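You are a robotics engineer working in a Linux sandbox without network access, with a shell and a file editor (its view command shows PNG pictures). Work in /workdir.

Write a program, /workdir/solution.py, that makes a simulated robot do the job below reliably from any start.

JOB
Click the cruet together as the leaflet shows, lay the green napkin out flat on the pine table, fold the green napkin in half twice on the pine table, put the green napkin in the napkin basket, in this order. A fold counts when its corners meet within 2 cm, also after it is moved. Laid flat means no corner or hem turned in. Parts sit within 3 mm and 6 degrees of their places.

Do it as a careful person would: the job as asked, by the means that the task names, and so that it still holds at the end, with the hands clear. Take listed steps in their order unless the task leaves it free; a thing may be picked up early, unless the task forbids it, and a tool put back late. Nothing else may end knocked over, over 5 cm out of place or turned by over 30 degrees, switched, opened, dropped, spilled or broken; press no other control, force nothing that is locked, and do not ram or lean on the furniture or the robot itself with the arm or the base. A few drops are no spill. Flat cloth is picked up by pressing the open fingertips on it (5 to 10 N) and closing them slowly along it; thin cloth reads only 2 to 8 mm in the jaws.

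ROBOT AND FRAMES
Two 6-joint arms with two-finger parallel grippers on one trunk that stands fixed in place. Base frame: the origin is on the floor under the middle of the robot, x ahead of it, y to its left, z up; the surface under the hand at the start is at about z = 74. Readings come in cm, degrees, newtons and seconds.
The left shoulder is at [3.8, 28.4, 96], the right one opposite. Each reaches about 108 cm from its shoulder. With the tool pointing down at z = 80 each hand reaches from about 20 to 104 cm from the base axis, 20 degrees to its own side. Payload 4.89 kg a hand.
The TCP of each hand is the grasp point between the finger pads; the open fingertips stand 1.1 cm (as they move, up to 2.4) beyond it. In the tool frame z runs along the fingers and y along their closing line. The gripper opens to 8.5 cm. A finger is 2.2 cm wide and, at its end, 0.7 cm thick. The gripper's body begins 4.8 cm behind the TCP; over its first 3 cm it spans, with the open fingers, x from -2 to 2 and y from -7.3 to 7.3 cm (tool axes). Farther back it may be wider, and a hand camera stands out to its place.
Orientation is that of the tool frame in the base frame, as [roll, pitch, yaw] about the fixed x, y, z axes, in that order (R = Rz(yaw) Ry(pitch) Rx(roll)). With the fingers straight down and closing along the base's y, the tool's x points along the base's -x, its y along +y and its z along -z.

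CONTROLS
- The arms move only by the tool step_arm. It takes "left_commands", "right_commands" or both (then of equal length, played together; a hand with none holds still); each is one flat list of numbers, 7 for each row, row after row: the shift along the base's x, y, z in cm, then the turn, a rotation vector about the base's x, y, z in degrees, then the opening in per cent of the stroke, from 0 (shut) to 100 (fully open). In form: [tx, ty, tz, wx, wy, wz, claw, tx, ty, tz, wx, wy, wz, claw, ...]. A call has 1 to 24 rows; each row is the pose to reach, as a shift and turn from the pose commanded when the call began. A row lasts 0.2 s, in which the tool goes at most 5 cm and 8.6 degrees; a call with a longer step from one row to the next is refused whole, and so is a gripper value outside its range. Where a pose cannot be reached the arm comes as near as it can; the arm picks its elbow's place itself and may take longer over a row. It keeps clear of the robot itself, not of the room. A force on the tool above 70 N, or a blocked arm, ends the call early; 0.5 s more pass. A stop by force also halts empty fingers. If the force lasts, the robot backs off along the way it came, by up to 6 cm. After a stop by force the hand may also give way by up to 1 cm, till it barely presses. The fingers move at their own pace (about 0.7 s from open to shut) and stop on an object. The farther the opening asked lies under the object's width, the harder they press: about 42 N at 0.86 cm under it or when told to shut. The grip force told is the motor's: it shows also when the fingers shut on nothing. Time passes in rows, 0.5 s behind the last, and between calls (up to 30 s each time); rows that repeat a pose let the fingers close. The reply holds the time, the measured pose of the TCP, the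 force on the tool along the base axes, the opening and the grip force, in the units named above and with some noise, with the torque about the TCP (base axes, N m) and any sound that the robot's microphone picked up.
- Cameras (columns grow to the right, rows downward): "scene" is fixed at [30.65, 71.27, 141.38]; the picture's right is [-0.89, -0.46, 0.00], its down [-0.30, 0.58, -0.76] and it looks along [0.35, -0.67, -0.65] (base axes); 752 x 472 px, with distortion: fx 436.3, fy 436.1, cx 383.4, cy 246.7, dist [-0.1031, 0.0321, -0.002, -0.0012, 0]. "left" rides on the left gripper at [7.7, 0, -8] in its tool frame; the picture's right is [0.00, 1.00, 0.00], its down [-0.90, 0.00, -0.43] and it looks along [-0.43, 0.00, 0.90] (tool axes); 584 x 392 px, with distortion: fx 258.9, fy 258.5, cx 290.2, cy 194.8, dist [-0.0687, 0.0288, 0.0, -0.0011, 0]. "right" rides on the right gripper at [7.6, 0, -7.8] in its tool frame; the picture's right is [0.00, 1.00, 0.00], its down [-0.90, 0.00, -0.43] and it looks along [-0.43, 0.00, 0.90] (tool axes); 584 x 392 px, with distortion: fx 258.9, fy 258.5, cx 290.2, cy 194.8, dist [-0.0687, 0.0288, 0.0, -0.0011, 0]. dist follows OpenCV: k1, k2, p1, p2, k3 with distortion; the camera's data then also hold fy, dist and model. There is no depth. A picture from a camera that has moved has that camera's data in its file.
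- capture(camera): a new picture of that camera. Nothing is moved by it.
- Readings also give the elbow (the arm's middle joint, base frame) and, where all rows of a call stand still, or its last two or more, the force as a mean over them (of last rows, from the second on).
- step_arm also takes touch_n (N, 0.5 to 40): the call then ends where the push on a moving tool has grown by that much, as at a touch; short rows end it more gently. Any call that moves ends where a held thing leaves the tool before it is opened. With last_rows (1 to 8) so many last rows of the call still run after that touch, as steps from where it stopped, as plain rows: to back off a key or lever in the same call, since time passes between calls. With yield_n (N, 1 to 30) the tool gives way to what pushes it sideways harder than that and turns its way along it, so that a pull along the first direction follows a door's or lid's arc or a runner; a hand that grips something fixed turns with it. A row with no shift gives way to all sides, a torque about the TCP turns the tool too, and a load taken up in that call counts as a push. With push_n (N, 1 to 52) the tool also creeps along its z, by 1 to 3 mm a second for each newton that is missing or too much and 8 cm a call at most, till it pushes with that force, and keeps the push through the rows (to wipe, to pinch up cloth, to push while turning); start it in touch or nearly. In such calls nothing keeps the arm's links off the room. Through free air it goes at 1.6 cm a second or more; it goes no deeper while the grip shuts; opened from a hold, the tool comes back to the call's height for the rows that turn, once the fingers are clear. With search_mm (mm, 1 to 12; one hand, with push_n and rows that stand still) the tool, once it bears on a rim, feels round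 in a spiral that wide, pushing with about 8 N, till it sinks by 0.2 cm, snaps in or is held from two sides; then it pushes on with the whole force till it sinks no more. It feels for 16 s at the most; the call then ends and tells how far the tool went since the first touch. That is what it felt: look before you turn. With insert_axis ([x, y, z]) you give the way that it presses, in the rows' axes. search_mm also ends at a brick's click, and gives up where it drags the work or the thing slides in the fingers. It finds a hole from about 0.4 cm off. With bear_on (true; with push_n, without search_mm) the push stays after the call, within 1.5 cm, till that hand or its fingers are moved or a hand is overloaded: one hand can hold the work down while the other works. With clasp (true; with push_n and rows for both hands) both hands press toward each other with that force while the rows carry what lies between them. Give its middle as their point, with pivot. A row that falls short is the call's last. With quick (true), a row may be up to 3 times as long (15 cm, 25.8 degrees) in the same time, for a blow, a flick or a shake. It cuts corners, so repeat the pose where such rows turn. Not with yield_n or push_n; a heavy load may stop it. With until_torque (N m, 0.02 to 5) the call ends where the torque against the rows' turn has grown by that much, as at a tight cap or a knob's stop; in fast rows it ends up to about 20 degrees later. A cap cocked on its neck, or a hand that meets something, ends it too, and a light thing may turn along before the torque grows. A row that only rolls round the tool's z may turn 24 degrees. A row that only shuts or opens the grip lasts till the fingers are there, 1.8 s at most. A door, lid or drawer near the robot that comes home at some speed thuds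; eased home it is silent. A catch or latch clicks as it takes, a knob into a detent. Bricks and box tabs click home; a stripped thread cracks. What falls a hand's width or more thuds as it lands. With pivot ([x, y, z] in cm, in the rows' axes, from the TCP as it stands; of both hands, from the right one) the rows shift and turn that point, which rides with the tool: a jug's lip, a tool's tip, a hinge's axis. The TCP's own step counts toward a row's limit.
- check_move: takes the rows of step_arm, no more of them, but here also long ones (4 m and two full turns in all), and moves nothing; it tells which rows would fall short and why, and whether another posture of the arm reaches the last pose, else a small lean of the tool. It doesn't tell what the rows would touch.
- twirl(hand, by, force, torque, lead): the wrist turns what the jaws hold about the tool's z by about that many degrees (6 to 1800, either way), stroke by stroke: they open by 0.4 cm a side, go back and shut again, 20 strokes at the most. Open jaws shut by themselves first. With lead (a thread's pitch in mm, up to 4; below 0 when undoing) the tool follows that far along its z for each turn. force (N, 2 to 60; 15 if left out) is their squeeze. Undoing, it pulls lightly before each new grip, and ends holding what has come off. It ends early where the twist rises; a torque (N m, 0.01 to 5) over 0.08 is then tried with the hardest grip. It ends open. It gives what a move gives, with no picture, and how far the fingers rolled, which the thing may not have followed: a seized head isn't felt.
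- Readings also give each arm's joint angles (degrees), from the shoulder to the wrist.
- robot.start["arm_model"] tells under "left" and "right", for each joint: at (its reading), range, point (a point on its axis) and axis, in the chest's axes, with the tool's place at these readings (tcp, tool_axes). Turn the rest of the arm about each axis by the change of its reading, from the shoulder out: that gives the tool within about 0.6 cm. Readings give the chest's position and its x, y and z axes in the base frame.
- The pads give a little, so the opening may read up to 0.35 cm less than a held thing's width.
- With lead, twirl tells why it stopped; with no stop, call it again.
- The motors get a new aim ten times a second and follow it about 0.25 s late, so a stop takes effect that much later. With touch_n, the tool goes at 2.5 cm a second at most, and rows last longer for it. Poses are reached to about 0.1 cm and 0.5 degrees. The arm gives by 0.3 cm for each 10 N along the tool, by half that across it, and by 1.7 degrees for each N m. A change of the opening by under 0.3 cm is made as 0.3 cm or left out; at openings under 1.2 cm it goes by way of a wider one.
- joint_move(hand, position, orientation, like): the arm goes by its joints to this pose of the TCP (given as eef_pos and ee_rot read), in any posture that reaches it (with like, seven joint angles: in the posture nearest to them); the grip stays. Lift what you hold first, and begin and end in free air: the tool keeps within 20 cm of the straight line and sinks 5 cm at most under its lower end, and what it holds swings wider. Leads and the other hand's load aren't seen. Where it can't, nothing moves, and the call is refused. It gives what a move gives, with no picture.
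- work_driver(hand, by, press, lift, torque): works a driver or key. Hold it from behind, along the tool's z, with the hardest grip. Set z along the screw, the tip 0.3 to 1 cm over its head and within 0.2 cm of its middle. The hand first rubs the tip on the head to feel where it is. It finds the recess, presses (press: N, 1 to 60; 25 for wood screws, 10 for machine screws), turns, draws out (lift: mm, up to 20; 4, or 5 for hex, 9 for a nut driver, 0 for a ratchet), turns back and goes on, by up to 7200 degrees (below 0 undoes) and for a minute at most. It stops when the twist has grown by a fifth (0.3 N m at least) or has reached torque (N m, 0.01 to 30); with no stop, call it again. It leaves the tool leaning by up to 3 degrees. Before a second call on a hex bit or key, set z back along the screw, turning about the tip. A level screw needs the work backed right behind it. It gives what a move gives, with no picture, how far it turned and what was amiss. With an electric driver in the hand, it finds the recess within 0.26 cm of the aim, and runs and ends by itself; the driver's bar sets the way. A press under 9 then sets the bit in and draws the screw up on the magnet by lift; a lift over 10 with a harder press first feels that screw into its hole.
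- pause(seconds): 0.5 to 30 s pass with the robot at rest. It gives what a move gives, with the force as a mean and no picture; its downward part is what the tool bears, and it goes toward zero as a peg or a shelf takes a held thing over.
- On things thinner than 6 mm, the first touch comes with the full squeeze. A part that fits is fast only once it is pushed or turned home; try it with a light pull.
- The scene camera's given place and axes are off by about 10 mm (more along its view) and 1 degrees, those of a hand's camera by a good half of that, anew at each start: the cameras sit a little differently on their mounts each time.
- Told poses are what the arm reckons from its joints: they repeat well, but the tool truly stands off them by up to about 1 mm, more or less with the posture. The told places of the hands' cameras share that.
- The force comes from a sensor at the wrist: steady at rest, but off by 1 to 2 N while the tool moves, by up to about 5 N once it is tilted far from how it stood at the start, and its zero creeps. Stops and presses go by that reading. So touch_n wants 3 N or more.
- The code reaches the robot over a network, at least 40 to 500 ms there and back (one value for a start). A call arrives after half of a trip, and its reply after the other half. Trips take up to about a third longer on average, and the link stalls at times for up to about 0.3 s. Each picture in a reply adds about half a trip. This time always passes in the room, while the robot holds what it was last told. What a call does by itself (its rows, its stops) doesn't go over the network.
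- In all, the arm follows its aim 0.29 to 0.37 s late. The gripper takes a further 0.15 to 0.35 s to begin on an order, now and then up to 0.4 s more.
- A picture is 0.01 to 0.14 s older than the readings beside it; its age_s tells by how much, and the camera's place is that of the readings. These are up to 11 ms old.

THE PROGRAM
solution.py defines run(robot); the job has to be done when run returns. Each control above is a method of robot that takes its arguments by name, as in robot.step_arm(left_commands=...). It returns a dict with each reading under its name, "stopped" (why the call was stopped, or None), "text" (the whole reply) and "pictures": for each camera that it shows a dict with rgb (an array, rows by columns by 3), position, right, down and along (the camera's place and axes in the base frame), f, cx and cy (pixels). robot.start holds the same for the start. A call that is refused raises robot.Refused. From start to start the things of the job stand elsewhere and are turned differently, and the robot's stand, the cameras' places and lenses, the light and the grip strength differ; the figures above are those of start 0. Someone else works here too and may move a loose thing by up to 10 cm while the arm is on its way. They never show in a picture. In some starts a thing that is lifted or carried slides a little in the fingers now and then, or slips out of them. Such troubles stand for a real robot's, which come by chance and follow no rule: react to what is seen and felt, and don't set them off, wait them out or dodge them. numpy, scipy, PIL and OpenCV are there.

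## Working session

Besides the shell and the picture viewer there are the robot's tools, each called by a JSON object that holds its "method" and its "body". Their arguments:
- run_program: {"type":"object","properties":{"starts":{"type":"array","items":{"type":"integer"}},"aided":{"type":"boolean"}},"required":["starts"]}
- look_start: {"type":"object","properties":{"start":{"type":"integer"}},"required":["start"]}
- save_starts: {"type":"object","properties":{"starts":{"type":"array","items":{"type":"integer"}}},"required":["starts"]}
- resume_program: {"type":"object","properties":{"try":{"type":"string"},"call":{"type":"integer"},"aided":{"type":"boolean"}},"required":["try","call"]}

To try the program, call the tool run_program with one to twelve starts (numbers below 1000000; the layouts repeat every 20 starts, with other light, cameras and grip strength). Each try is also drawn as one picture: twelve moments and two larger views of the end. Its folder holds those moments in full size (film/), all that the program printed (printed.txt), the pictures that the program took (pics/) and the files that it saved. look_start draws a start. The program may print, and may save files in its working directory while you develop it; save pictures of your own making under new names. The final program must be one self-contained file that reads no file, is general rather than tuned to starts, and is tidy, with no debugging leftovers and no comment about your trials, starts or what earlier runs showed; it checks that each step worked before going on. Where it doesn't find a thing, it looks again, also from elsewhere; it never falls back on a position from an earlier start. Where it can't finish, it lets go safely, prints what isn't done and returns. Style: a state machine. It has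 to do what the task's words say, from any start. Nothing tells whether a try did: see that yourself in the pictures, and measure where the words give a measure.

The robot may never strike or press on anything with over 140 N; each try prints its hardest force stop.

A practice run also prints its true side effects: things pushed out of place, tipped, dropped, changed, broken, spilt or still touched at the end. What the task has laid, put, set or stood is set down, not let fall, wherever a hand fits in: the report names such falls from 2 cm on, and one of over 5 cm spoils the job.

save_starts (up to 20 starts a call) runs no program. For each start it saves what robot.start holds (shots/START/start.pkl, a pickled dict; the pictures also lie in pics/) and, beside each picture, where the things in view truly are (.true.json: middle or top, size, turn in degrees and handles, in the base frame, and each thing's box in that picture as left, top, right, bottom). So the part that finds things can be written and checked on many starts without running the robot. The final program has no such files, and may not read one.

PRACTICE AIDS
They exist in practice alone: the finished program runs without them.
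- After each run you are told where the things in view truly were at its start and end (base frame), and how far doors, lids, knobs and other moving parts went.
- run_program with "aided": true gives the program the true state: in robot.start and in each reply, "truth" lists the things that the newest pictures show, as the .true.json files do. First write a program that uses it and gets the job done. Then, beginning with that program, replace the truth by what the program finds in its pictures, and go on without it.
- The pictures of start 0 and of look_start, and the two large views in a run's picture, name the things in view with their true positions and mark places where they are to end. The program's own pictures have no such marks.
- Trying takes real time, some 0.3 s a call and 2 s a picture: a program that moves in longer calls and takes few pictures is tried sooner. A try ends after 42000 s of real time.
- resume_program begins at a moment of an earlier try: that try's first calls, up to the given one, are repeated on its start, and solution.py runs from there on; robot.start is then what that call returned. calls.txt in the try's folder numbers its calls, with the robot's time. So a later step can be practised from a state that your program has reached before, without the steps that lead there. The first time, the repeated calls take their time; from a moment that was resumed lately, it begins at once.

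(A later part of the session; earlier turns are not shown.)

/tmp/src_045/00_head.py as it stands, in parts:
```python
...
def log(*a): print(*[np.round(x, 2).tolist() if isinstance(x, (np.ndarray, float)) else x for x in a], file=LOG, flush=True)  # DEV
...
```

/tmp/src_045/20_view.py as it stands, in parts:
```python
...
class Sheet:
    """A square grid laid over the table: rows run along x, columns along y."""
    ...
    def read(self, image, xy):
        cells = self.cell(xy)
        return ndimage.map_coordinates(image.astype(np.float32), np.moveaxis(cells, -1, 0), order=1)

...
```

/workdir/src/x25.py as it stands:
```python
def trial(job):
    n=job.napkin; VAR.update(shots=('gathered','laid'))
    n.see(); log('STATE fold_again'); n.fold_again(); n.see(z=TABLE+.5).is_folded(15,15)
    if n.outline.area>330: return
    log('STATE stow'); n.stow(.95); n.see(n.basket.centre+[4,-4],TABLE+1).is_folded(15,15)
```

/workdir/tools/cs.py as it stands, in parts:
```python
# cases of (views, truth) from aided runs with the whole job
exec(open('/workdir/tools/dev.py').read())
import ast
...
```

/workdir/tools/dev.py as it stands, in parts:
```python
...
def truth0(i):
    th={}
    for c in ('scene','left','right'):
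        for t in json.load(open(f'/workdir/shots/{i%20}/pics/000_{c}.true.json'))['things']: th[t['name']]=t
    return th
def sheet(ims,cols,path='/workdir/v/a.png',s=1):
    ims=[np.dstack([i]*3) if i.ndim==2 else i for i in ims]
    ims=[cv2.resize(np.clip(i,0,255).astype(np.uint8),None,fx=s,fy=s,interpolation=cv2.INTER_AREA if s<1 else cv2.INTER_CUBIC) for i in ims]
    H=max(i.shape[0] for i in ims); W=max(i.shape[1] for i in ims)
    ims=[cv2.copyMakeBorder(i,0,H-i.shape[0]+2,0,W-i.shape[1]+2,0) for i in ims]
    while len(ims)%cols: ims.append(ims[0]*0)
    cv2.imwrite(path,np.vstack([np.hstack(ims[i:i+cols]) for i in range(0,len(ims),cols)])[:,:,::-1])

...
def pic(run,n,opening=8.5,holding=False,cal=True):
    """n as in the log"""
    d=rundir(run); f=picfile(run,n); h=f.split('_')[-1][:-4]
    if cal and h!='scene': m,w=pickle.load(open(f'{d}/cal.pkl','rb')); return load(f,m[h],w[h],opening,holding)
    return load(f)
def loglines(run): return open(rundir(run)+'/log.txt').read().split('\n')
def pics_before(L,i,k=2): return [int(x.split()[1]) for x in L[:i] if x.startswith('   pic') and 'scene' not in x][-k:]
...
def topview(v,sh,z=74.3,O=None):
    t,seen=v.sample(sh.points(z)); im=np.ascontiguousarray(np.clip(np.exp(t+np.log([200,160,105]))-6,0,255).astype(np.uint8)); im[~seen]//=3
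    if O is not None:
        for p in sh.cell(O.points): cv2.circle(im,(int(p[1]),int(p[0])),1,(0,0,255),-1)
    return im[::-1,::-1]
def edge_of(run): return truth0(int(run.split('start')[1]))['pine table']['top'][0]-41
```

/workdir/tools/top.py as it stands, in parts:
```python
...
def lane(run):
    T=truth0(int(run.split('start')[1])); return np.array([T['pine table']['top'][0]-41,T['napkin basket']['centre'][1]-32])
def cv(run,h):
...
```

```bash
cd /workdir && cat > /tmp/w2.py <<'EOF'
import glob,re,ast,numpy as np
for f in sorted(glob.glob('/workdir/runs/04[0-4]_start*/log.txt')):
    L=open(f).read().split('\n'); st=None; line=''
    for l in L:
        if l.startswith('STATE'):
            st=l.split()[1]
            if st=='fold_again' and line: print(line); line=''
            if st=='fold_again': line=f.split('/')[3][:11]
        if l.startswith('NAP') and st in('fold_again','press_crease','push_to_edge','stow','check_basket') and line and l.split()[1] in ('seen','laid'):
            c=np.array(ast.literal_eval(l[l.index('[['):l.index(']]')+2])); d=ast.literal_eval(l.split(' d ')[1].split(' lane')[0])
            line+=f" | {st[:4]}{'L' if 'laid' in l else ''} {d[-1]} (dx{np.ptp(c[:,0]):.1f} dy{np.ptp(c[:,1]):.1f} dz{np.ptp(c[:,2]):.1f}) top{l.split('top')[1].split()[0]}"
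    if line: print(line)
EOF
python3 /tmp/w2.py; for s in 102 106; do grep -A8 "PINCH {'left': 1" runs/045_start$s/log.txt | cut -c1-200; done; grep -h "^box 21.6" runs/045*/log.txt | awk '{print $NF}' | sort -n | uniq -c | tr '\n' ' '
```

```text
040_start3 | foldL 3.4 (dx1.0 dy1.7 dz3.3) top3.7 | fold 1.9 (dx1.5 dy1.6 dz0.2) top2.8 | push 1.9 (dx1.4 dy1.6 dz0.2) top3.2 | push 1.9 (dx1.5 dy1.6 dz0.2) top3.2 | push 1.9 (dx1.5 dy1.6 dz0.2) top3.2 | push 1.9 (dx1.5 dy1.6 dz0.2) top3.2 | push 1.9 (dx1.5 dy1.6 dz0.2) top3.2 | push 1.9 (dx1.5 dy1.6 dz0.1) top3.2 | push 1.9 (dx1.5 dy1.6 dz0.1) top3.2 | stowL 22.2 (dx20.9 dy2.5 dz7.6) top4.3 | stow 23.6 (dx23.1 dy2.1 dz4.9) top4.4 | stow 23.6 (dx23.1 dy2.1 dz4.9) top4.4
041_start3 | foldL 3.7 (dx1.7 dy1.6 dz3.1) top3.5 | fold 1.2 (dx0.3 dy1.2 dz0.3) top1.3 | push 1.4 (dx0.3 dy1.2 dz0.8) top1.8 | stowL 1.2 (dx0.3 dy1.2 dz0.4) top4.2 | stow 1.3 (dx0.8 dy1.1 dz0.4) top2.2
042_start60 | foldL 2.2 (dx0.9 dy0.8 dz2.1) top3.2 | fold 0.7 (dx0.6 dy0.6 dz0.2) top1.3 | push 0.7 (dx0.5 dy0.6 dz0.2) top1.4 | push 0.7 (dx0.5 dy0.5 dz0.5) top1.3 | stowL 0.7 (dx0.2 dy0.6 dz0.6) top4.2 | stow 1.4 (dx1.3 dy0.5 dz0.2) top2.1
042_start67 | foldL 3.3 (dx1.3 dy0.5 dz3.1) top3.5 | fold 1.3 (dx1.3 dy0.5 dz0.5) top1.6 | push 1.2 (dx1.2 dy0.4 dz0.5) top1.8 | push 1.2 (dx1.2 dy0.4 dz0.5) top1.8 | stowL 1.5 (dx0.5 dy0.4 dz1.4) top4.4 | stow 2.0 (dx2.0 dy0.4 dz0.3) top2.3
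042_start78 | foldL 3.7 (dx1.6 dy1.5 dz3.0) top3.1 | fold 1.1 (dx0.3 dy1.1 dz0.2) top1.5 | push 1.1 (dx0.2 dy1.1 dz0.2) top1.9
042_start78 | foldL 16.5 (dx11.2 dy12.7 dz4.7) top3.6 | fold 16.6 (dx11.4 dy12.8 dz3.6) top3.6 | push 16.6 (dx11.4 dy12.7 dz3.9) top3.6 | push 16.5 (dx11.7 dy12.0 dz4.3) top3.6 | stowL 14.0 (dx9.1 dy11.7 dz4.2) top5.6 | stow 15.6 (dx11.5 dy12.1 dz1.6) top3.4
044_start83 | foldL 3.9 (dx2.7 dy0.8 dz2.9) top3.2 | fold 0.8 (dx0.8 dy0.5 dz0.2) top1.4 | pres 0.8 (dx0.8 dy0.5 dz0.2) top1.3 | push 0.8 (dx0.8 dy0.6 dz0.3) top1.4 | push 1.1 (dx0.5 dy0.6 dz1.1) top1.4
044_start83 | foldL 4.1 (dx2.7 dy0.5 dz3.1) top3.6 | fold 1.1 (dx1.0 dy0.5 dz0.3) top1.5 | pres 1.0 (dx0.9 dy0.4 dz0.3) top1.5 | push 1.7 (dx0.8 dy0.4 dz1.7) top1.5 | push 1.8 (dx0.7 dy0.4 dz1.8) top1.5 | stowL 0.3 (dx0.1 dy0.2 dz0.2) top4.9 | stow 0.7 (dx0.4 dy0.3 dz0.5) top2.3 | chec 0.7 (dx0.4 dy0.3 dz0.5) top2.2
044_start85 | foldL 3.9 (dx1.7 dy0.9 dz3.5) top3.6 | fold 1.2 (dx0.7 dy0.7 dz1.0) top1.3 | pres 1.0 (dx0.7 dy0.7 dz0.9) top1.3 | push 1.4 (dx0.6 dy0.7 dz1.3) top1.4 | push 2.2 (dx1.2 dy0.7 dz2.0) top1.4 | stowL 3.2 (dx0.8 dy1.3 dz2.8) top5.2 | stow 1.5 (dx1.1 dy0.5 dz1.0) top1.9 | chec 1.5 (dx1.1 dy0.5 dz1.0) top1.9
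044_start88 | foldL 5.2 (dx4.9 dy0.9 dz3.6) top3.7 | fold 2.5 (dx0.9 dy2.2 dz0.9) top2.2 | pres 2.2 (dx0.7 dy1.8 dz1.1) top2.1 | push 2.2 (dx0.7 dy1.8 dz1.1) top2.0 | push 2.1 (dx0.8 dy1.8 dz1.0) top1.9 | stowL 1.3 (dx0.4 dy0.8 dz1.0) top4.7 | stow 1.6 (dx1.5 dy0.4 dz0.3) top2.3 | chec 1.0 (dx1.0 dy0.4 dz0.3) top2.1
044_start91 | foldL 3.2 (dx1.4 dy0.7 dz3.0) top4.2 | fold 0.9 (dx0.4 dy0.8 dz0.2) top1.7 | pres 0.9 (dx0.4 dy0.8 dz0.2) top1.7 | push 1.0 (dx0.5 dy0.8 dz0.6) top1.4 | push 1.1 (dx0.7 dy0.7 dz0.9) top1.5 | stowL 1.0 (dx0.2 dy1.0 dz0.4) top5.3 | stow 1.2 (dx1.0 dy0.7 dz0.3) top2.1 | chec 1.3 (dx1.0 dy0.8 dz0.3) top2.0
044_start92 | foldL 3.9 (dx2.3 dy0.2 dz3.1) top3.4 | fold 0.9 (dx0.9 dy0.4 dz0.6) top1.6 | pres 0.8 (dx0.8 dy0.4 dz0.6) top1.5 | push 1.1 (dx0.9 dy0.3 dz1.0) top1.5 | stowL 0.5 (dx0.2 dy0.4 dz0.4) top3.9 | stow 0.9 (dx0.8 dy0.3 dz0.4) top2.2 | chec 0.9 (dx0.8 dy0.4 dz0.4) top2.2
044_start97 | foldL 4.0 (dx2.0 dy1.7 dz3.3) top3.4 | fold 1.5 (dx0.8 dy1.3 dz0.3) top2.7 | pres 1.5 (dx0.8 dy1.2 dz0.3) top1.4 | push 1.6 (dx0.8 dy1.3 dz0.5) top1.4 | push 1.6 (dx0.8 dy1.3 dz1.5) top1.5 | stowL 1.6 (dx0.3 dy1.3 dz0.9) top4.4 | stow 1.8 (dx1.3 dy1.3 dz0.1) top2.0 | chec 1.8 (dx1.3 dy1.3 dz0.1) top2.0
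044_start98 | foldL 4.3 (dx3.1 dy0.7 dz3.1) top3.3 | fold 0.7 (dx0.6 dy0.4 dz0.2) top1.4 | pres 0.7 (dx0.6 dy0.4 dz0.2) top1.4 | push 0.7 (dx0.6 dy0.4 dz0.3) top1.4 | push 1.6 (dx0.4 dy0.4 dz1.5) top1.4 | stowL 0.4 (dx0.1 dy0.3 dz0.4) top4.1 | stow 1.4 (dx1.1 dy0.5 dz0.8) top2.1 | chec 1.5 (dx1.1 dy0.4 dz0.9) top2.0
PINCH {'left': 1.1, 'right': 0.3} [29.8, 10.5] 
#322 t=610.8 l [54.0, 5.16, 89.41] F[-0.3, -0.3, -0.7] w1.06 g30.0 r [54.04, -7.19, 89.5] F[0.2, -0.3, -0.2] w0.3 g11.0   
   pic 323 left
   pic 324 right
LEFT BEHIND 0.0
#325 t=614.8 l [47.18, 27.46, 98.41] F[0.5, -0.5, -0.8] w1.06 g29.8 r [46.8, 15.08, 98.45] F[0.9, -0.5, 0.5] w0.3 g11.4   
   pic 326 left
   pic 327 right
box 21.6 [54.8, 21.05] -2.0 0.91
PINCH {'left': 1.47, 'right': 0.35} [24.7, 29.4] 
#302 t=530.8 l [54.01, 5.05, 89.49] F[-0.4, -0.4, -0.4] w1.47 g25.0 r [54.0, -7.18, 89.46] F[-0.1, -0.1, -0.1] w0.32 g29.3   
   pic 303 left
   pic 304 right
LEFT BEHIND 0.0
#305 t=535.8 l [49.45, 33.52, 98.46] F[0.1, -1.1, 0.2] w1.47 g24.4 r [49.34, 21.17, 98.44] F[-0.1, -0.7, -0.4] w0.32 g29.8   
   pic 306 left
   pic 307 right
box 21.6 [56.5, 27.5] 0.0 0.9
      1 0.03       1 0.04       3 0.05       1 0.06       1 0.07       1 0.09       3 0.1       1 0.11       1 0.13       1 0.14       1 0.15       2 0.16       1 0.17       1 0.18       1 0.2       1 0.27       1 0.29       1 0.6       2 0.71       3 0.72       1 0.73       1 0.74       3 0.75       1 0.76       3 0.77       8 0.78      11 0.79      11 0.8       7 0.81       2 0.82       2 0.83       4 0.84       7 0.85       2 0.86       5 0.87       3 0.88       3 0.89       1 0.9       2 0.91       4 0.92       7 0.93       6 0.94       6 0.95       4 0.96       5 0.97       6 0.98       2 0.99       6 1.0      12 1.01       6 1.02       2 1.03       2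 1.04 
```

```bash
cd /workdir && cat > /tmp/w3.py <<'EOF'
import glob,re,ast,numpy as np
for f in sorted(glob.glob('/workdir/runs/04[1-4]_start*/log.txt')):
    L=open(f).read().split('\n'); st=None; line=''; T=None
    for l in L:
        if l.startswith('STATE'):
            st=l.split()[1]
            if st=='fold_again' and line: print(line); line=''
            if st=='fold_again': line=f.split('/')[3][:11]; T=None
        if l.startswith('NAP') and st in('fold_again','press_crease','push_to_edge','stow','check_basket') and line:
            c=np.array(ast.literal_eval(l[l.index('[['):l.index(']]')+2])); tag=l.split()[1]
            if st=='fold_again' and tag=='top': o=np.argsort(c[:,2]); B,T=o[:2],o[2:]
            if T is None: continue
            d=c[T].mean(0)-c[B].mean(0)
            if tag=='seen' and st!='check_basket': line+=f" | {st[:4]} T-B x{d[0]:+.1f} y{d[1]:+.1f} h{l.split('top')[1].split()[0]}"
            if st=='stow' and tag in('over','laid'): line+=f" | {tag} z{d[2]:+.1f}"
            if st=='stow' and tag=='released': line+=f" | rel x{d[0]:+.1f} z{d[2]:+.1f}"
    if line: print(line)
EOF
python3 /tmp/w3.py; cat > /tmp/v1.py <<'EOF'
exec(open('/workdir/tools/dev.py').read())
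ims=[]
for s in (101,102,114,119,107,103,113,116,106):
    run=f'045_start{s}'; L=loglines(run); c=np.array(truth0(s)['napkin basket']['middle'][:2]); ns=pics_before(L,len(L),4)
    im=topview(pic(run,ns[-1]),Sheet(c,11,11/165),75).copy(); cv2.putText(im,str(s),(3,14),0,.5,(0,0,255),1); ims.append(im)
for s in (114,116,107):
    run=f'045_start{s}'; L=loglines(run); e=edge_of(run); i=next(i for i,l in enumerate(L) if l.startswith('STATE stow')); n=pics_before(L,i)[-1]; v=pic(run,n)
    im=topview(v,Sheet((e+6,v.origin[1]+12),11,11/165),74.6).copy(); cv2.putText(im,str(s),(3,14),0,.5,(0,0,255),1); ims.append(im)
sheet(ims,4)
EOF
python3 /tmp/v1.py
```

```text
041_start3 | fold T-B x+0.2 y+0.8 h1.3 | push T-B x+0.0 y+0.8 h1.8 | over z+0.1 | laid z+0.1 | rel x+0.3 z-0.3 | stow T-B x+0.3 y+0.8 h2.2
042_start60 | fold T-B x-0.2 y+0.5 h1.3 | push T-B x-0.1 y+0.5 h1.4 | push T-B x-0.2 y+0.3 h1.3 | over z+0.3 | laid z+0.3 | rel x+0.8 z-0.1 | stow T-B x+0.8 y+0.4 h2.1
042_start67 | fold T-B x-1.1 y+0.3 h1.6 | push T-B x-1.0 y+0.2 h1.8 | push T-B x-1.1 y+0.2 h1.8 | over z+1.3 | laid z+1.2 | rel x+1.9 z-0.2 | stow T-B x+1.9 y+0.2 h2.3
042_start78 | fold T-B x-0.2 y+0.7 h1.5 | push T-B x-0.1 y+0.7 h1.9
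042_start78 | fold T-B x+5.9 y+4.5 h3.6 | push T-B x+5.8 y+4.4 h3.6 | push T-B x+5.8 y+4.0 h3.6 | over z-4.4 | laid z-0.5 | rel x-5.0 z-0.6 | stow T-B x-5.1 y+4.0 h3.4
044_start83 | fold T-B x+0.6 y+0.1 h1.4 | pres T-B x+0.5 y+0.1 h1.3 | push T-B x+0.6 y+0.1 h1.4 | push T-B x+0.2 y+0.0 h1.4
044_start83 | fold T-B x+0.4 y+0.3 h1.5 | pres T-B x+0.3 y+0.2 h1.5 | push T-B x+0.0 y+0.2 h1.5 | push T-B x-0.1 y+0.2 h1.5 | over z+0.0 | laid z-0.1 | rel x+0.4 z-0.4 | stow T-B x+0.4 y+0.2 h2.3
044_start85 | fold T-B x-0.3 y+0.6 h1.3 | pres T-B x-0.3 y+0.5 h1.3 | push T-B x-0.2 y+0.5 h1.4 | push T-B x-0.8 y+0.6 h1.4 | over z+1.6 | laid z+1.4 | rel x+1.0 z-0.6 | stow T-B x+0.9 y+0.3 h1.9
044_start88 | fold T-B x-0.6 y+1.5 h2.2 | pres T-B x-0.4 y+1.2 h2.1 | push T-B x-0.4 y+1.2 h2.0 | push T-B x-0.5 y+1.1 h1.9 | over z+0.7 | laid z+0.7 | rel x+1.2 z-0.2 | stow T-B x+1.2 y+0.1 h2.3
044_start91 | fold T-B x-0.2 y-0.2 h1.7 | pres T-B x-0.2 y-0.2 h1.7 | push T-B x-0.2 y-0.2 h1.4 | push T-B x-0.4 y-0.2 h1.5 | over z+0.3 | laid z+0.2 | rel x+0.6 z-0.2 | stow T-B x+0.6 y-0.4 h2.1
044_start92 | fold T-B x+0.1 y+0.1 h1.6 | pres T-B x+0.1 y+0.1 h1.5 | push T-B x-0.0 y-0.1 h1.5 | over z+0.2 | laid z+0.2 | rel x+0.4 z-0.2 | stow T-B x+0.4 y-0.1 h2.2
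044_start97 | fold T-B x-0.2 y+0.9 h2.7 | pres T-B x-0.2 y+0.9 h1.4 | push T-B x-0.2 y+0.9 h1.4 | push T-B x-0.3 y+0.9 h1.5 | over z+0.6 | laid z+0.5 | rel x+1.1 z-0.0 | stow T-B x+1.1 y+1.1 h2.0
044_start98 | fold T-B x+0.3 y+0.4 h1.4 | pres T-B x+0.3 y+0.4 h1.4 | push T-B x+0.4 y+0.4 h1.4 | push T-B x-0.2 y+0.3 h1.4 | over z-0.2 | laid z-0.1 | rel x+0.5 z-0.5 | stow T-B x+0.5 y+0.2 h2.1Traceback (most recent call last):
  File "/tmp/v1.py", line 4, in <module>
    run=f'045_start{s}'; L=loglines(run); c=np.array(truth0(s)['napkin basket']['middle'][:2]); ns=pics_before(L,len(L),4)
                                                     ~~~~~~~~~~~~~~~~~~~~~~~~~~^^^^^^^^^^
KeyError: 'middle'
```

View /workdir/v/a.png

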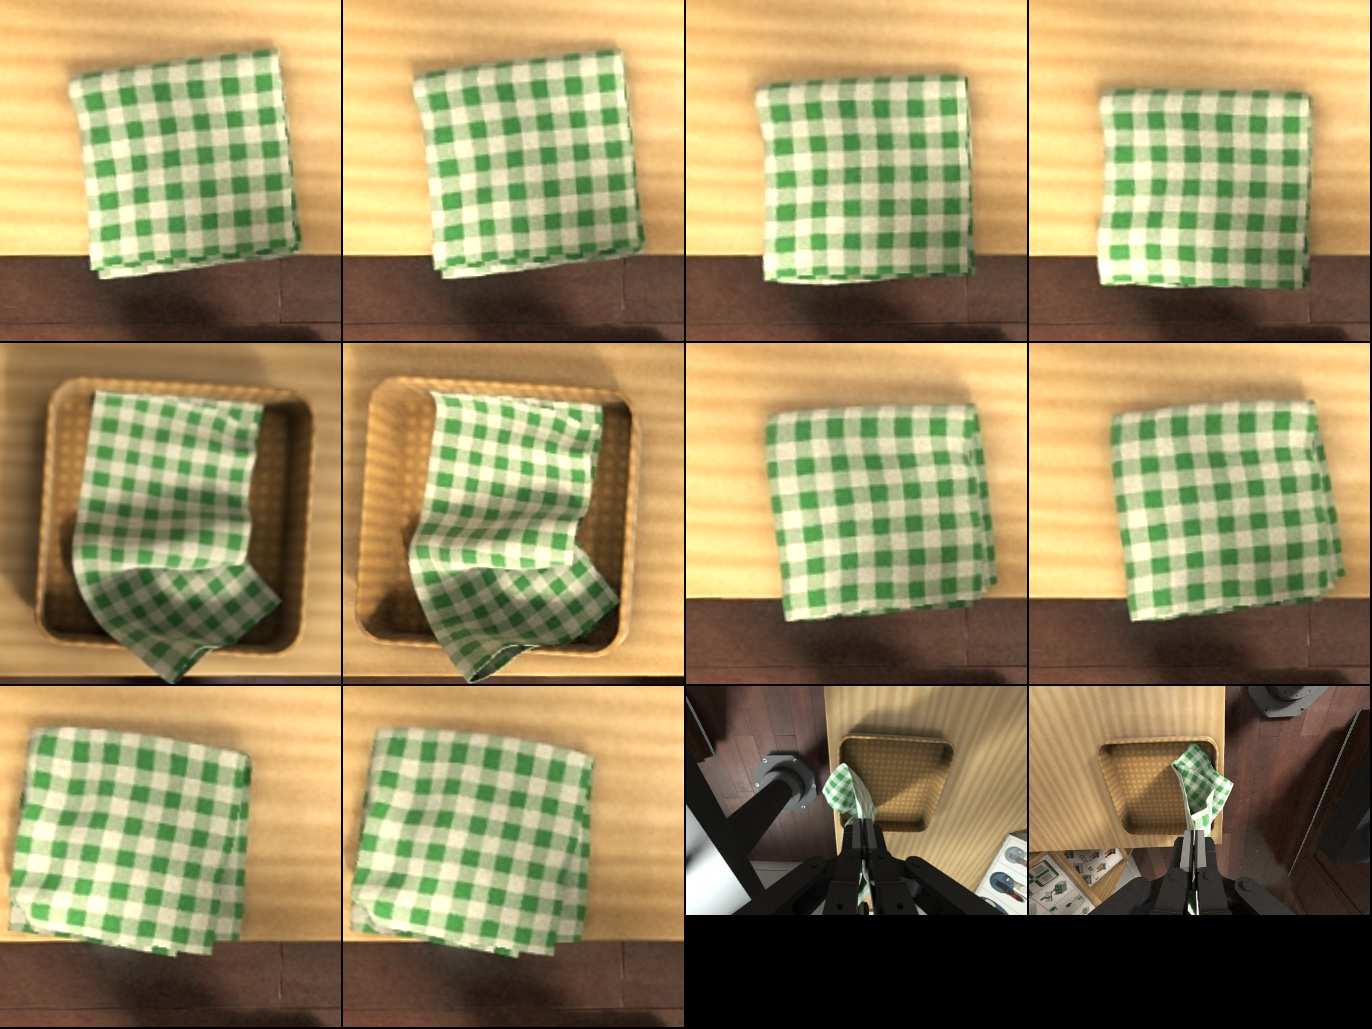

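```bash
cd /workdir && ls && wc -l src/* && cat src/60_cloth.py
```

```text
pics
runs
shots
solution.py
src
start0
tools
v
    59 src/00_head.py
   245 src/10_rig.py
   155 src/20_view.py
   206 src/30_scene.py
   238 src/40_cruet.py
   179 src/50_cloth_vision.py
   235 src/60_cloth.py
   328 src/70_napkin.py
   230 src/90_main.py
   121 src/dev_base.py
   110 src/old_60_cloth.txt
   212 src/old_70_napkin.txt
    35 src/x0.py
    28 src/x1.py
    79 src/x10.py
   113 src/x11.py
    15 src/x12.py
    27 src/x13.py
    26 src/x14.py
    16 src/x15.py
     5 src/x16.py
    58 src/x17.py
    12 src/x18.py
    14 src/x19.py
    33 src/x2.py
    21 src/x20.py
    21 src/x21.py
    21 src/x22.py
    19 src/x23.py
    23 src/x24.py
     5 src/x25.py
     5 src/x26.py
    14 src/x27.py
     6 src/x28.py
    29 src/x29.py
    60 src/x3.py
     5 src/x30.py
     9 src/x31.py
    23 src/x4.py
    25 src/x5.py
    25 src/x6.py
    59 src/x7.py
    20 src/x8.py
    44 src/x9.py
    25 src/xb.py
    13 src/xl.py
    18 src/xr.py
    51 src/xs.py
     1 src/xv.py
  3321 total


# ---------------------------------------------------------------- hands on cloth

# still: the way from the point to the finger that stays where it is while the other one closes, or zero.
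Pinch = namedtuple('Pinch', 'point yaw span still', defaults=(4.6, np.zeros(2)))
AHEAD = np.array([1.0, 0.0])
LEFT = np.array([0.0, 1.0])
TILT = 35  # of the fingers at the table's edge


def tips_offset(rot, opening):
    """From the TCP to the middle of the fingertips, at the height of their lowest edge."""
    return tip(opening) * rot[:, 2] - 1.1 * abs(rot[2, 0]) * UP


def reaching(hand, point, yaw, lean=(0.0, 0.0), opening=None, level=False):
    """The pose with the fingertips at a point, leaning away from the shoulder as far as the arm needs.
    With level, it leans for that only so that both fingertips stay equally high."""
    outward = unit(point[:2] - [6.0, 42.0 * SIDE[hand]])
    if level:
        outward = heading(yaw) * np.sign(heading(yaw) @ outward)
    for extra in range(0, 41, 2):
        rot = down(yaw, lean=lean + extra * outward)
        pose = Pose(point - tips_offset(rot, opening or 0.0), rot, opening)
        if reach_margin(hand, pose.pos, rot) > 1.5:
            break
    return pose


def lean_apart(hand, line, yaw):
    """Hands that are close together lean apart, and to their own sides where one stands behind the other."""
    needed = 12.8 + 0.8 * abs(across(heading(yaw)) @ unit(line))
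    behind = np.clip((abs(unit(line)[0]) - 0.8) / 0.15, 0, 1) * np.clip((27 - norm(line)) / 4, 0, 1)
    return -SIDE[hand] * (np.array([0, 12 * behind]) + 4.5 * max(needed - norm(line), 0) * unit(line))


def pinch_poses(pinches, height, span=None, shift=0.0, tilt=0.0):
    """The poses with the fingertips at that height; tilt is a lean along the closing line."""
    line = sum(SIDE[h] * p.point for h, p in pinches.items()) * (len(pinches) == 2)
    leans = {h: heading(p.yaw) * (heading(p.yaw) @ lean_apart(h, line, p.yaw)) + tilt for h, p in pinches.items()}
    return {h: reaching(h, at(p.point + shift, height), p.yaw, leans[h], p.span if span is None else span, level=True)
            for h, p in pinches.items()}


def approach_poses(pinches):
    middle = np.mean([p.point for p in pinches.values()], 0)
    apart = {h: p._replace(point=p.point + 7 * unit(p.point - middle)) for h, p in pinches.items()}
    return {h: within_reach(h, pose) for h, pose in pinch_poses(apart, TABLE + 12).items()}


def through(*stages):
    """Paths for the hands from stages that give a pose for each."""
    return {h: [stage[h] for stage in stages] for h in stages[0]}


class Hands:
    """Pinches cloth with one hand or both, and carries it by the line between them."""

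    def __init__(self, rig):
        self.rig = rig
        self.pinches = {}

    def holding(self, least=0.025):
        return [h for h in HANDS if least < self.rig.width(h) < 1.9 and self.rig.grip(h) > 3.5]

    def tips(self, hand):
        pos, rot, opening = self.rig.aim[hand]
        return pos + tips_offset(rot, opening)

    def come_over(self, pinches, height=TABLE + 5):
        """Bring the fingertips over their points, the hands closing in from both sides. Returns whether they got there."""
        rig = self.rig
        rig.park(*(h for h in HANDS if h not in pinches))
        return not (rig.travel(approach_poses(pinches), above=TABLE + 14, hold=0)
                    or rig.move(through(pinch_poses(pinches, height)), speed=14, hold=1))

    def take(self, pinches, force=7.0, floor=TABLE, aim_anew=None):
        """Press the open fingertips on the cloth and close them along it. Returns whether all hands hold it.
        A hand that has missed tries again, harder and with a wider span, where aim_anew tells it to."""
        rig, self.pinches, todo = self.rig, dict(pinches), list(pinches)
        for push in np.linspace(force, 9.5, 3).tolist():
            poses = pinch_poses(self.pinches, floor + 0.8)
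            rig.move({h: [poses[h]] for h in todo}, speed=2.5, touch_n=8)
            if max(self.tips(h)[2] for h in todo) > floor + 2.6:
                break
            self.bear_down(todo, push)
            rig.move({h: [Pose(rig.aim[h].pos + at(p.still * (p.span - 0.55) / 2, 0), None, 0.55)]
                      for h, p in self.pinches.items() if h in todo}, jaw_speed=3.0, push_n=push)
            log('STAGE1', {h: (rig.width(h), rig.grip(h)) for h in todo})  # DEV
            self.clamp(todo, 0.8)
            todo = [h for h in todo if h not in self.holding(0.11)]
            if not todo:
                self.find_line()
                return True
            wider = {h: p._replace(point=p.point + 0.55 * p.still, span=min(p.span + 1.1, 7.5))
                     for h, p in self.pinches.items() if h in todo}
            raised = pinch_poses({**self.pinches, **wider}, floor + (9 if aim_anew else 3))
            rig.move({h: [Pose(opening=p.span), raised[h]] for h, p in wider.items()}, speed=6, hold=2)
            wider = aim_anew(wider) if aim_anew else wider
            if not wider:
                break
            self.pinches.update(wider)
        self.let_go(list(pinches))
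        return False

    def bear_down(self, hands, force):
        for _ in range(3):
            self.rig.move({h: [Pose()] for h in hands}, hold=3, push_n=force)
            if min(self.rig.force(h)[2] for h in hands) > force / 2:
                break

    def clamp(self, hands, lift):
        """Shut the nearly closed fingers and ease off the table. Where the grip stays weak, close anew:
        only a first touch on something thin comes with the full squeeze."""
        rig = self.rig
        rig.move({h: [Pose(opening=0.0)] for h in hands})
        rig.move({h: [Pose(rig.pos(h) + lift * UP)] for h in hands}, speed=5, hold=2)
        weak = [h for h in hands if rig.width(h) > 0.1 and rig.grip(h) < 7]
        for opening in (1.4, 0.55, 0.0) if weak else ():
            rig.shift(weak, 0.05 * UP, opening, hold=3)
        log('PINCH', {h: rig.width(h) for h in hands}, [rig.grip(h) for h in hands], 'REGRIP' * len(weak))  # DEV

    def take_overhang(self, pinches, overhang, thickness):
        """Take all layers by their faces where they stand out over the table's edge: the lower finger comes
        up under them and the upper one closes on it. Returns whether both hands hold cloth."""
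        def stage(ahead, height, span=WIDE):
            middle = np.array([ahead, TABLE + height]) + span / 2 * heading(TILT)
            return pinch_poses(pinches, middle[1], span, middle[0] * AHEAD, TILT * AHEAD)

        rig, level, under = self.rig, 0.2 + thickness / 2, min(-0.3, 1.7 - overhang)
        if (rig.travel(stage(-4.8, 5), above=TABLE + 14, hold=0)
                or rig.move(through(stage(-4.8, -2.8), stage(under, -2.8)), speed=9)):
            rig.move(through(stage(-4.8, 5)), speed=9)
            return False
        report(self, 'under')  # DEV
        rig.move(through(stage(under, -1.6), stage(-0.4, level)), speed=4)
        report(self, 'raised')  # DEV
        rig.move(through(stage(-0.4, level, 0.55)), jaw_speed=5.0, hold=2)
        self.clamp(HANDS, 0.5)
        if len(self.holding(0.05)) < 2:
            self.let_go(HANDS, 3.0, -2 * AHEAD)
            return False
        self.find_line()
        return True

    def set_hem_down(self, onward, flap, floor):
        """Let go of a held hem and stroke the flap that stands up from it down with the closed fingertips."""
        rig = self.rig
        pinches = {h: Pinch(self.centre + SIDE[h] * self.half * heading(self.angle), self.angle + self.turns[h], 0.0) for h in HANDS}

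        def stages(*places):
            return through(*(pinch_poses(pinches, floor + height, shift=ahead * onward) for ahead, height in places))

        self.let_go(HANDS, 2.0, onward)
        report(self, 'released')  # DEV
        rig.move(stages((flap - 1.2, 5), (flap - 1.2, 2.8), (flap - 0.3, 1.2)), speed=9)
        rig.move(stages((flap - 0.3, 0.5)), speed=2.5, hold=2)
        rig.move(stages((flap - 0.3, 7)), speed=12)

    def press(self, pinches, floor):
        """Press four layers flat with the closed fingertips."""
        if self.come_over(pinches, floor + 3):
            self.rig.move(through(pinch_poses(pinches, floor + 0.45)), speed=2.5, hold=2, touch_n=12)
            report(self, 'pressing')  # DEV
            self.rise(HANDS)

    def push(self, pinches, steps):
        """Set the closed fingertips on the table and slide each along it by its step."""
        ends = {h: p._replace(point=p.point + steps[h]) for h, p in pinches.items()}
        if self.come_over(pinches, TABLE + 1.2):
            self.rig.move(through(*(pinch_poses(places, TABLE - 0.05) for places in (pinches, ends))), speed=3, hold=1)
            report(self, 'pushed')  # DEV
            self.rise(HANDS, -0.5 * unit(steps['left']))

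    def find_line(self):
        self.hands = self.holding()
        ends = np.array([self.tips(h) for h in self.hands])
        line = (ends[0] - ends[-1])[:2]
        self.centre, self.height, self.half = ends.mean(0)[:2], ends[0, 2] - TABLE, norm(line) / 2
        self.angle = wrap(bearing(line) - 90) + 90 if self.half else yaw_of(self.rig.aim[self.hands[0]].rot)
        self.turns = {h: wrap(yaw_of(self.rig.aim[h].rot) - self.angle + 90) - 90 for h in self.hands}

    def lead(self, stations, lean=(0.0, 0.0), **options):
        """Move the held line through stations: its middle, its height over the table and its bearing.
        Returns whether it got there with the cloth still in all hands."""
        paths = {h: [] for h in self.hands}
        for centre, height, angle in stations:
            count = 1 + int(abs(angle - self.angle) / 15)
            for share in np.arange(1, count + 1) / count:
                middle, level, turn = (old + share * (np.asarray(new) - old) for old, new in
                                       ((self.centre, centre), (self.height, height), (self.angle, angle)))
                arm = self.half * heading(turn)
                for h in self.hands:
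                    paths[h].append(reaching(h, at(middle + SIDE[h] * arm, TABLE + level), turn + self.turns[h],
                                             lean + lean_apart(h, 2 * arm, turn + self.turns[h])))
            self.centre, self.height, self.angle = np.asarray(centre, float), height, angle
        reason = self.rig.move(paths, **options)
        return self.holding() == self.hands and (not reason or 'touch_n' in options)

    def stretch(self, length):
        """Turn the fingers to close along the held line, and draw it just taut."""
        rig, here = self.rig, [(self.centre, self.height, self.angle)]
        self.turns = dict.fromkeys(HANDS, -90.0)
        if not self.lead(here, hold=2):
            return False
        self.half = max(length / 2, self.half)
        held = self.lead(here, speed=1.5, touch_n=2.5)
        pull = (rig.force('right') - rig.force('left'))[:2] @ heading(self.angle) / 2
        self.half = norm(self.tips('left') - self.tips('right')) / 2 - 0.1 - 0.05 * max(pull, 0)
        log('STRETCH', 2 * self.half, pull)  # DEV
        return held

    def unpinch(self):
        """Set the fingertips down, open them outward along the line and sweep what was pinched up flat."""
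        rig = self.rig
        outward = {h: at(SIDE[h] * heading(self.angle), 0) for h in HANDS}
        rig.move({h: [Pose(rig.aim[h].pos + (TABLE + 0.45 - self.tips(h)[2]) * UP)] for h in HANDS}, speed=6)
        rig.move({h: [Pose()] for h in HANDS}, hold=2, push_n=6)
        spans = {h: min(self.pinches[h].span + 1.0, 7.0) for h in HANDS}
        rig.move({h: [Pose(rig.aim[h].pos + outward[h] * span / 2, None, span)] for h, span in spans.items()},
                 jaw_speed=3.0, hold=1, push_n=6)
        rig.move({h: [reaching(h, at(self.tips(h), TABLE + 0.5), yaw_of(rig.aim[h].rot), opening=span, level=True)]
                  for h, span in spans.items()}, speed=5)
        rig.move({h: [Pose(rig.aim[h].pos + (span + 0.5) * outward[h])] for h, span in spans.items()}, speed=2.5, touch_n=14)
        self.rise(HANDS)

    def let_go(self, hands, opening=2.0, onward=(0.0, 0.0)):
        self.rig.move({h: [Pose(opening=max(opening, self.rig.aim[h].opening))] for h in hands}, hold=2)
        self.rise(hands, onward)

    def rise(self, hands, onward=(0.0, 0.0)):
        rig = self.rig
        rig.move({h: [Pose(rig.pos(h) + at(onward, 1.0)), within_reach(h, rig.aim[h]._replace(pos=rig.pos(h) + at(onward, 8)))]
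                  for h in hands}, speed=10)
```

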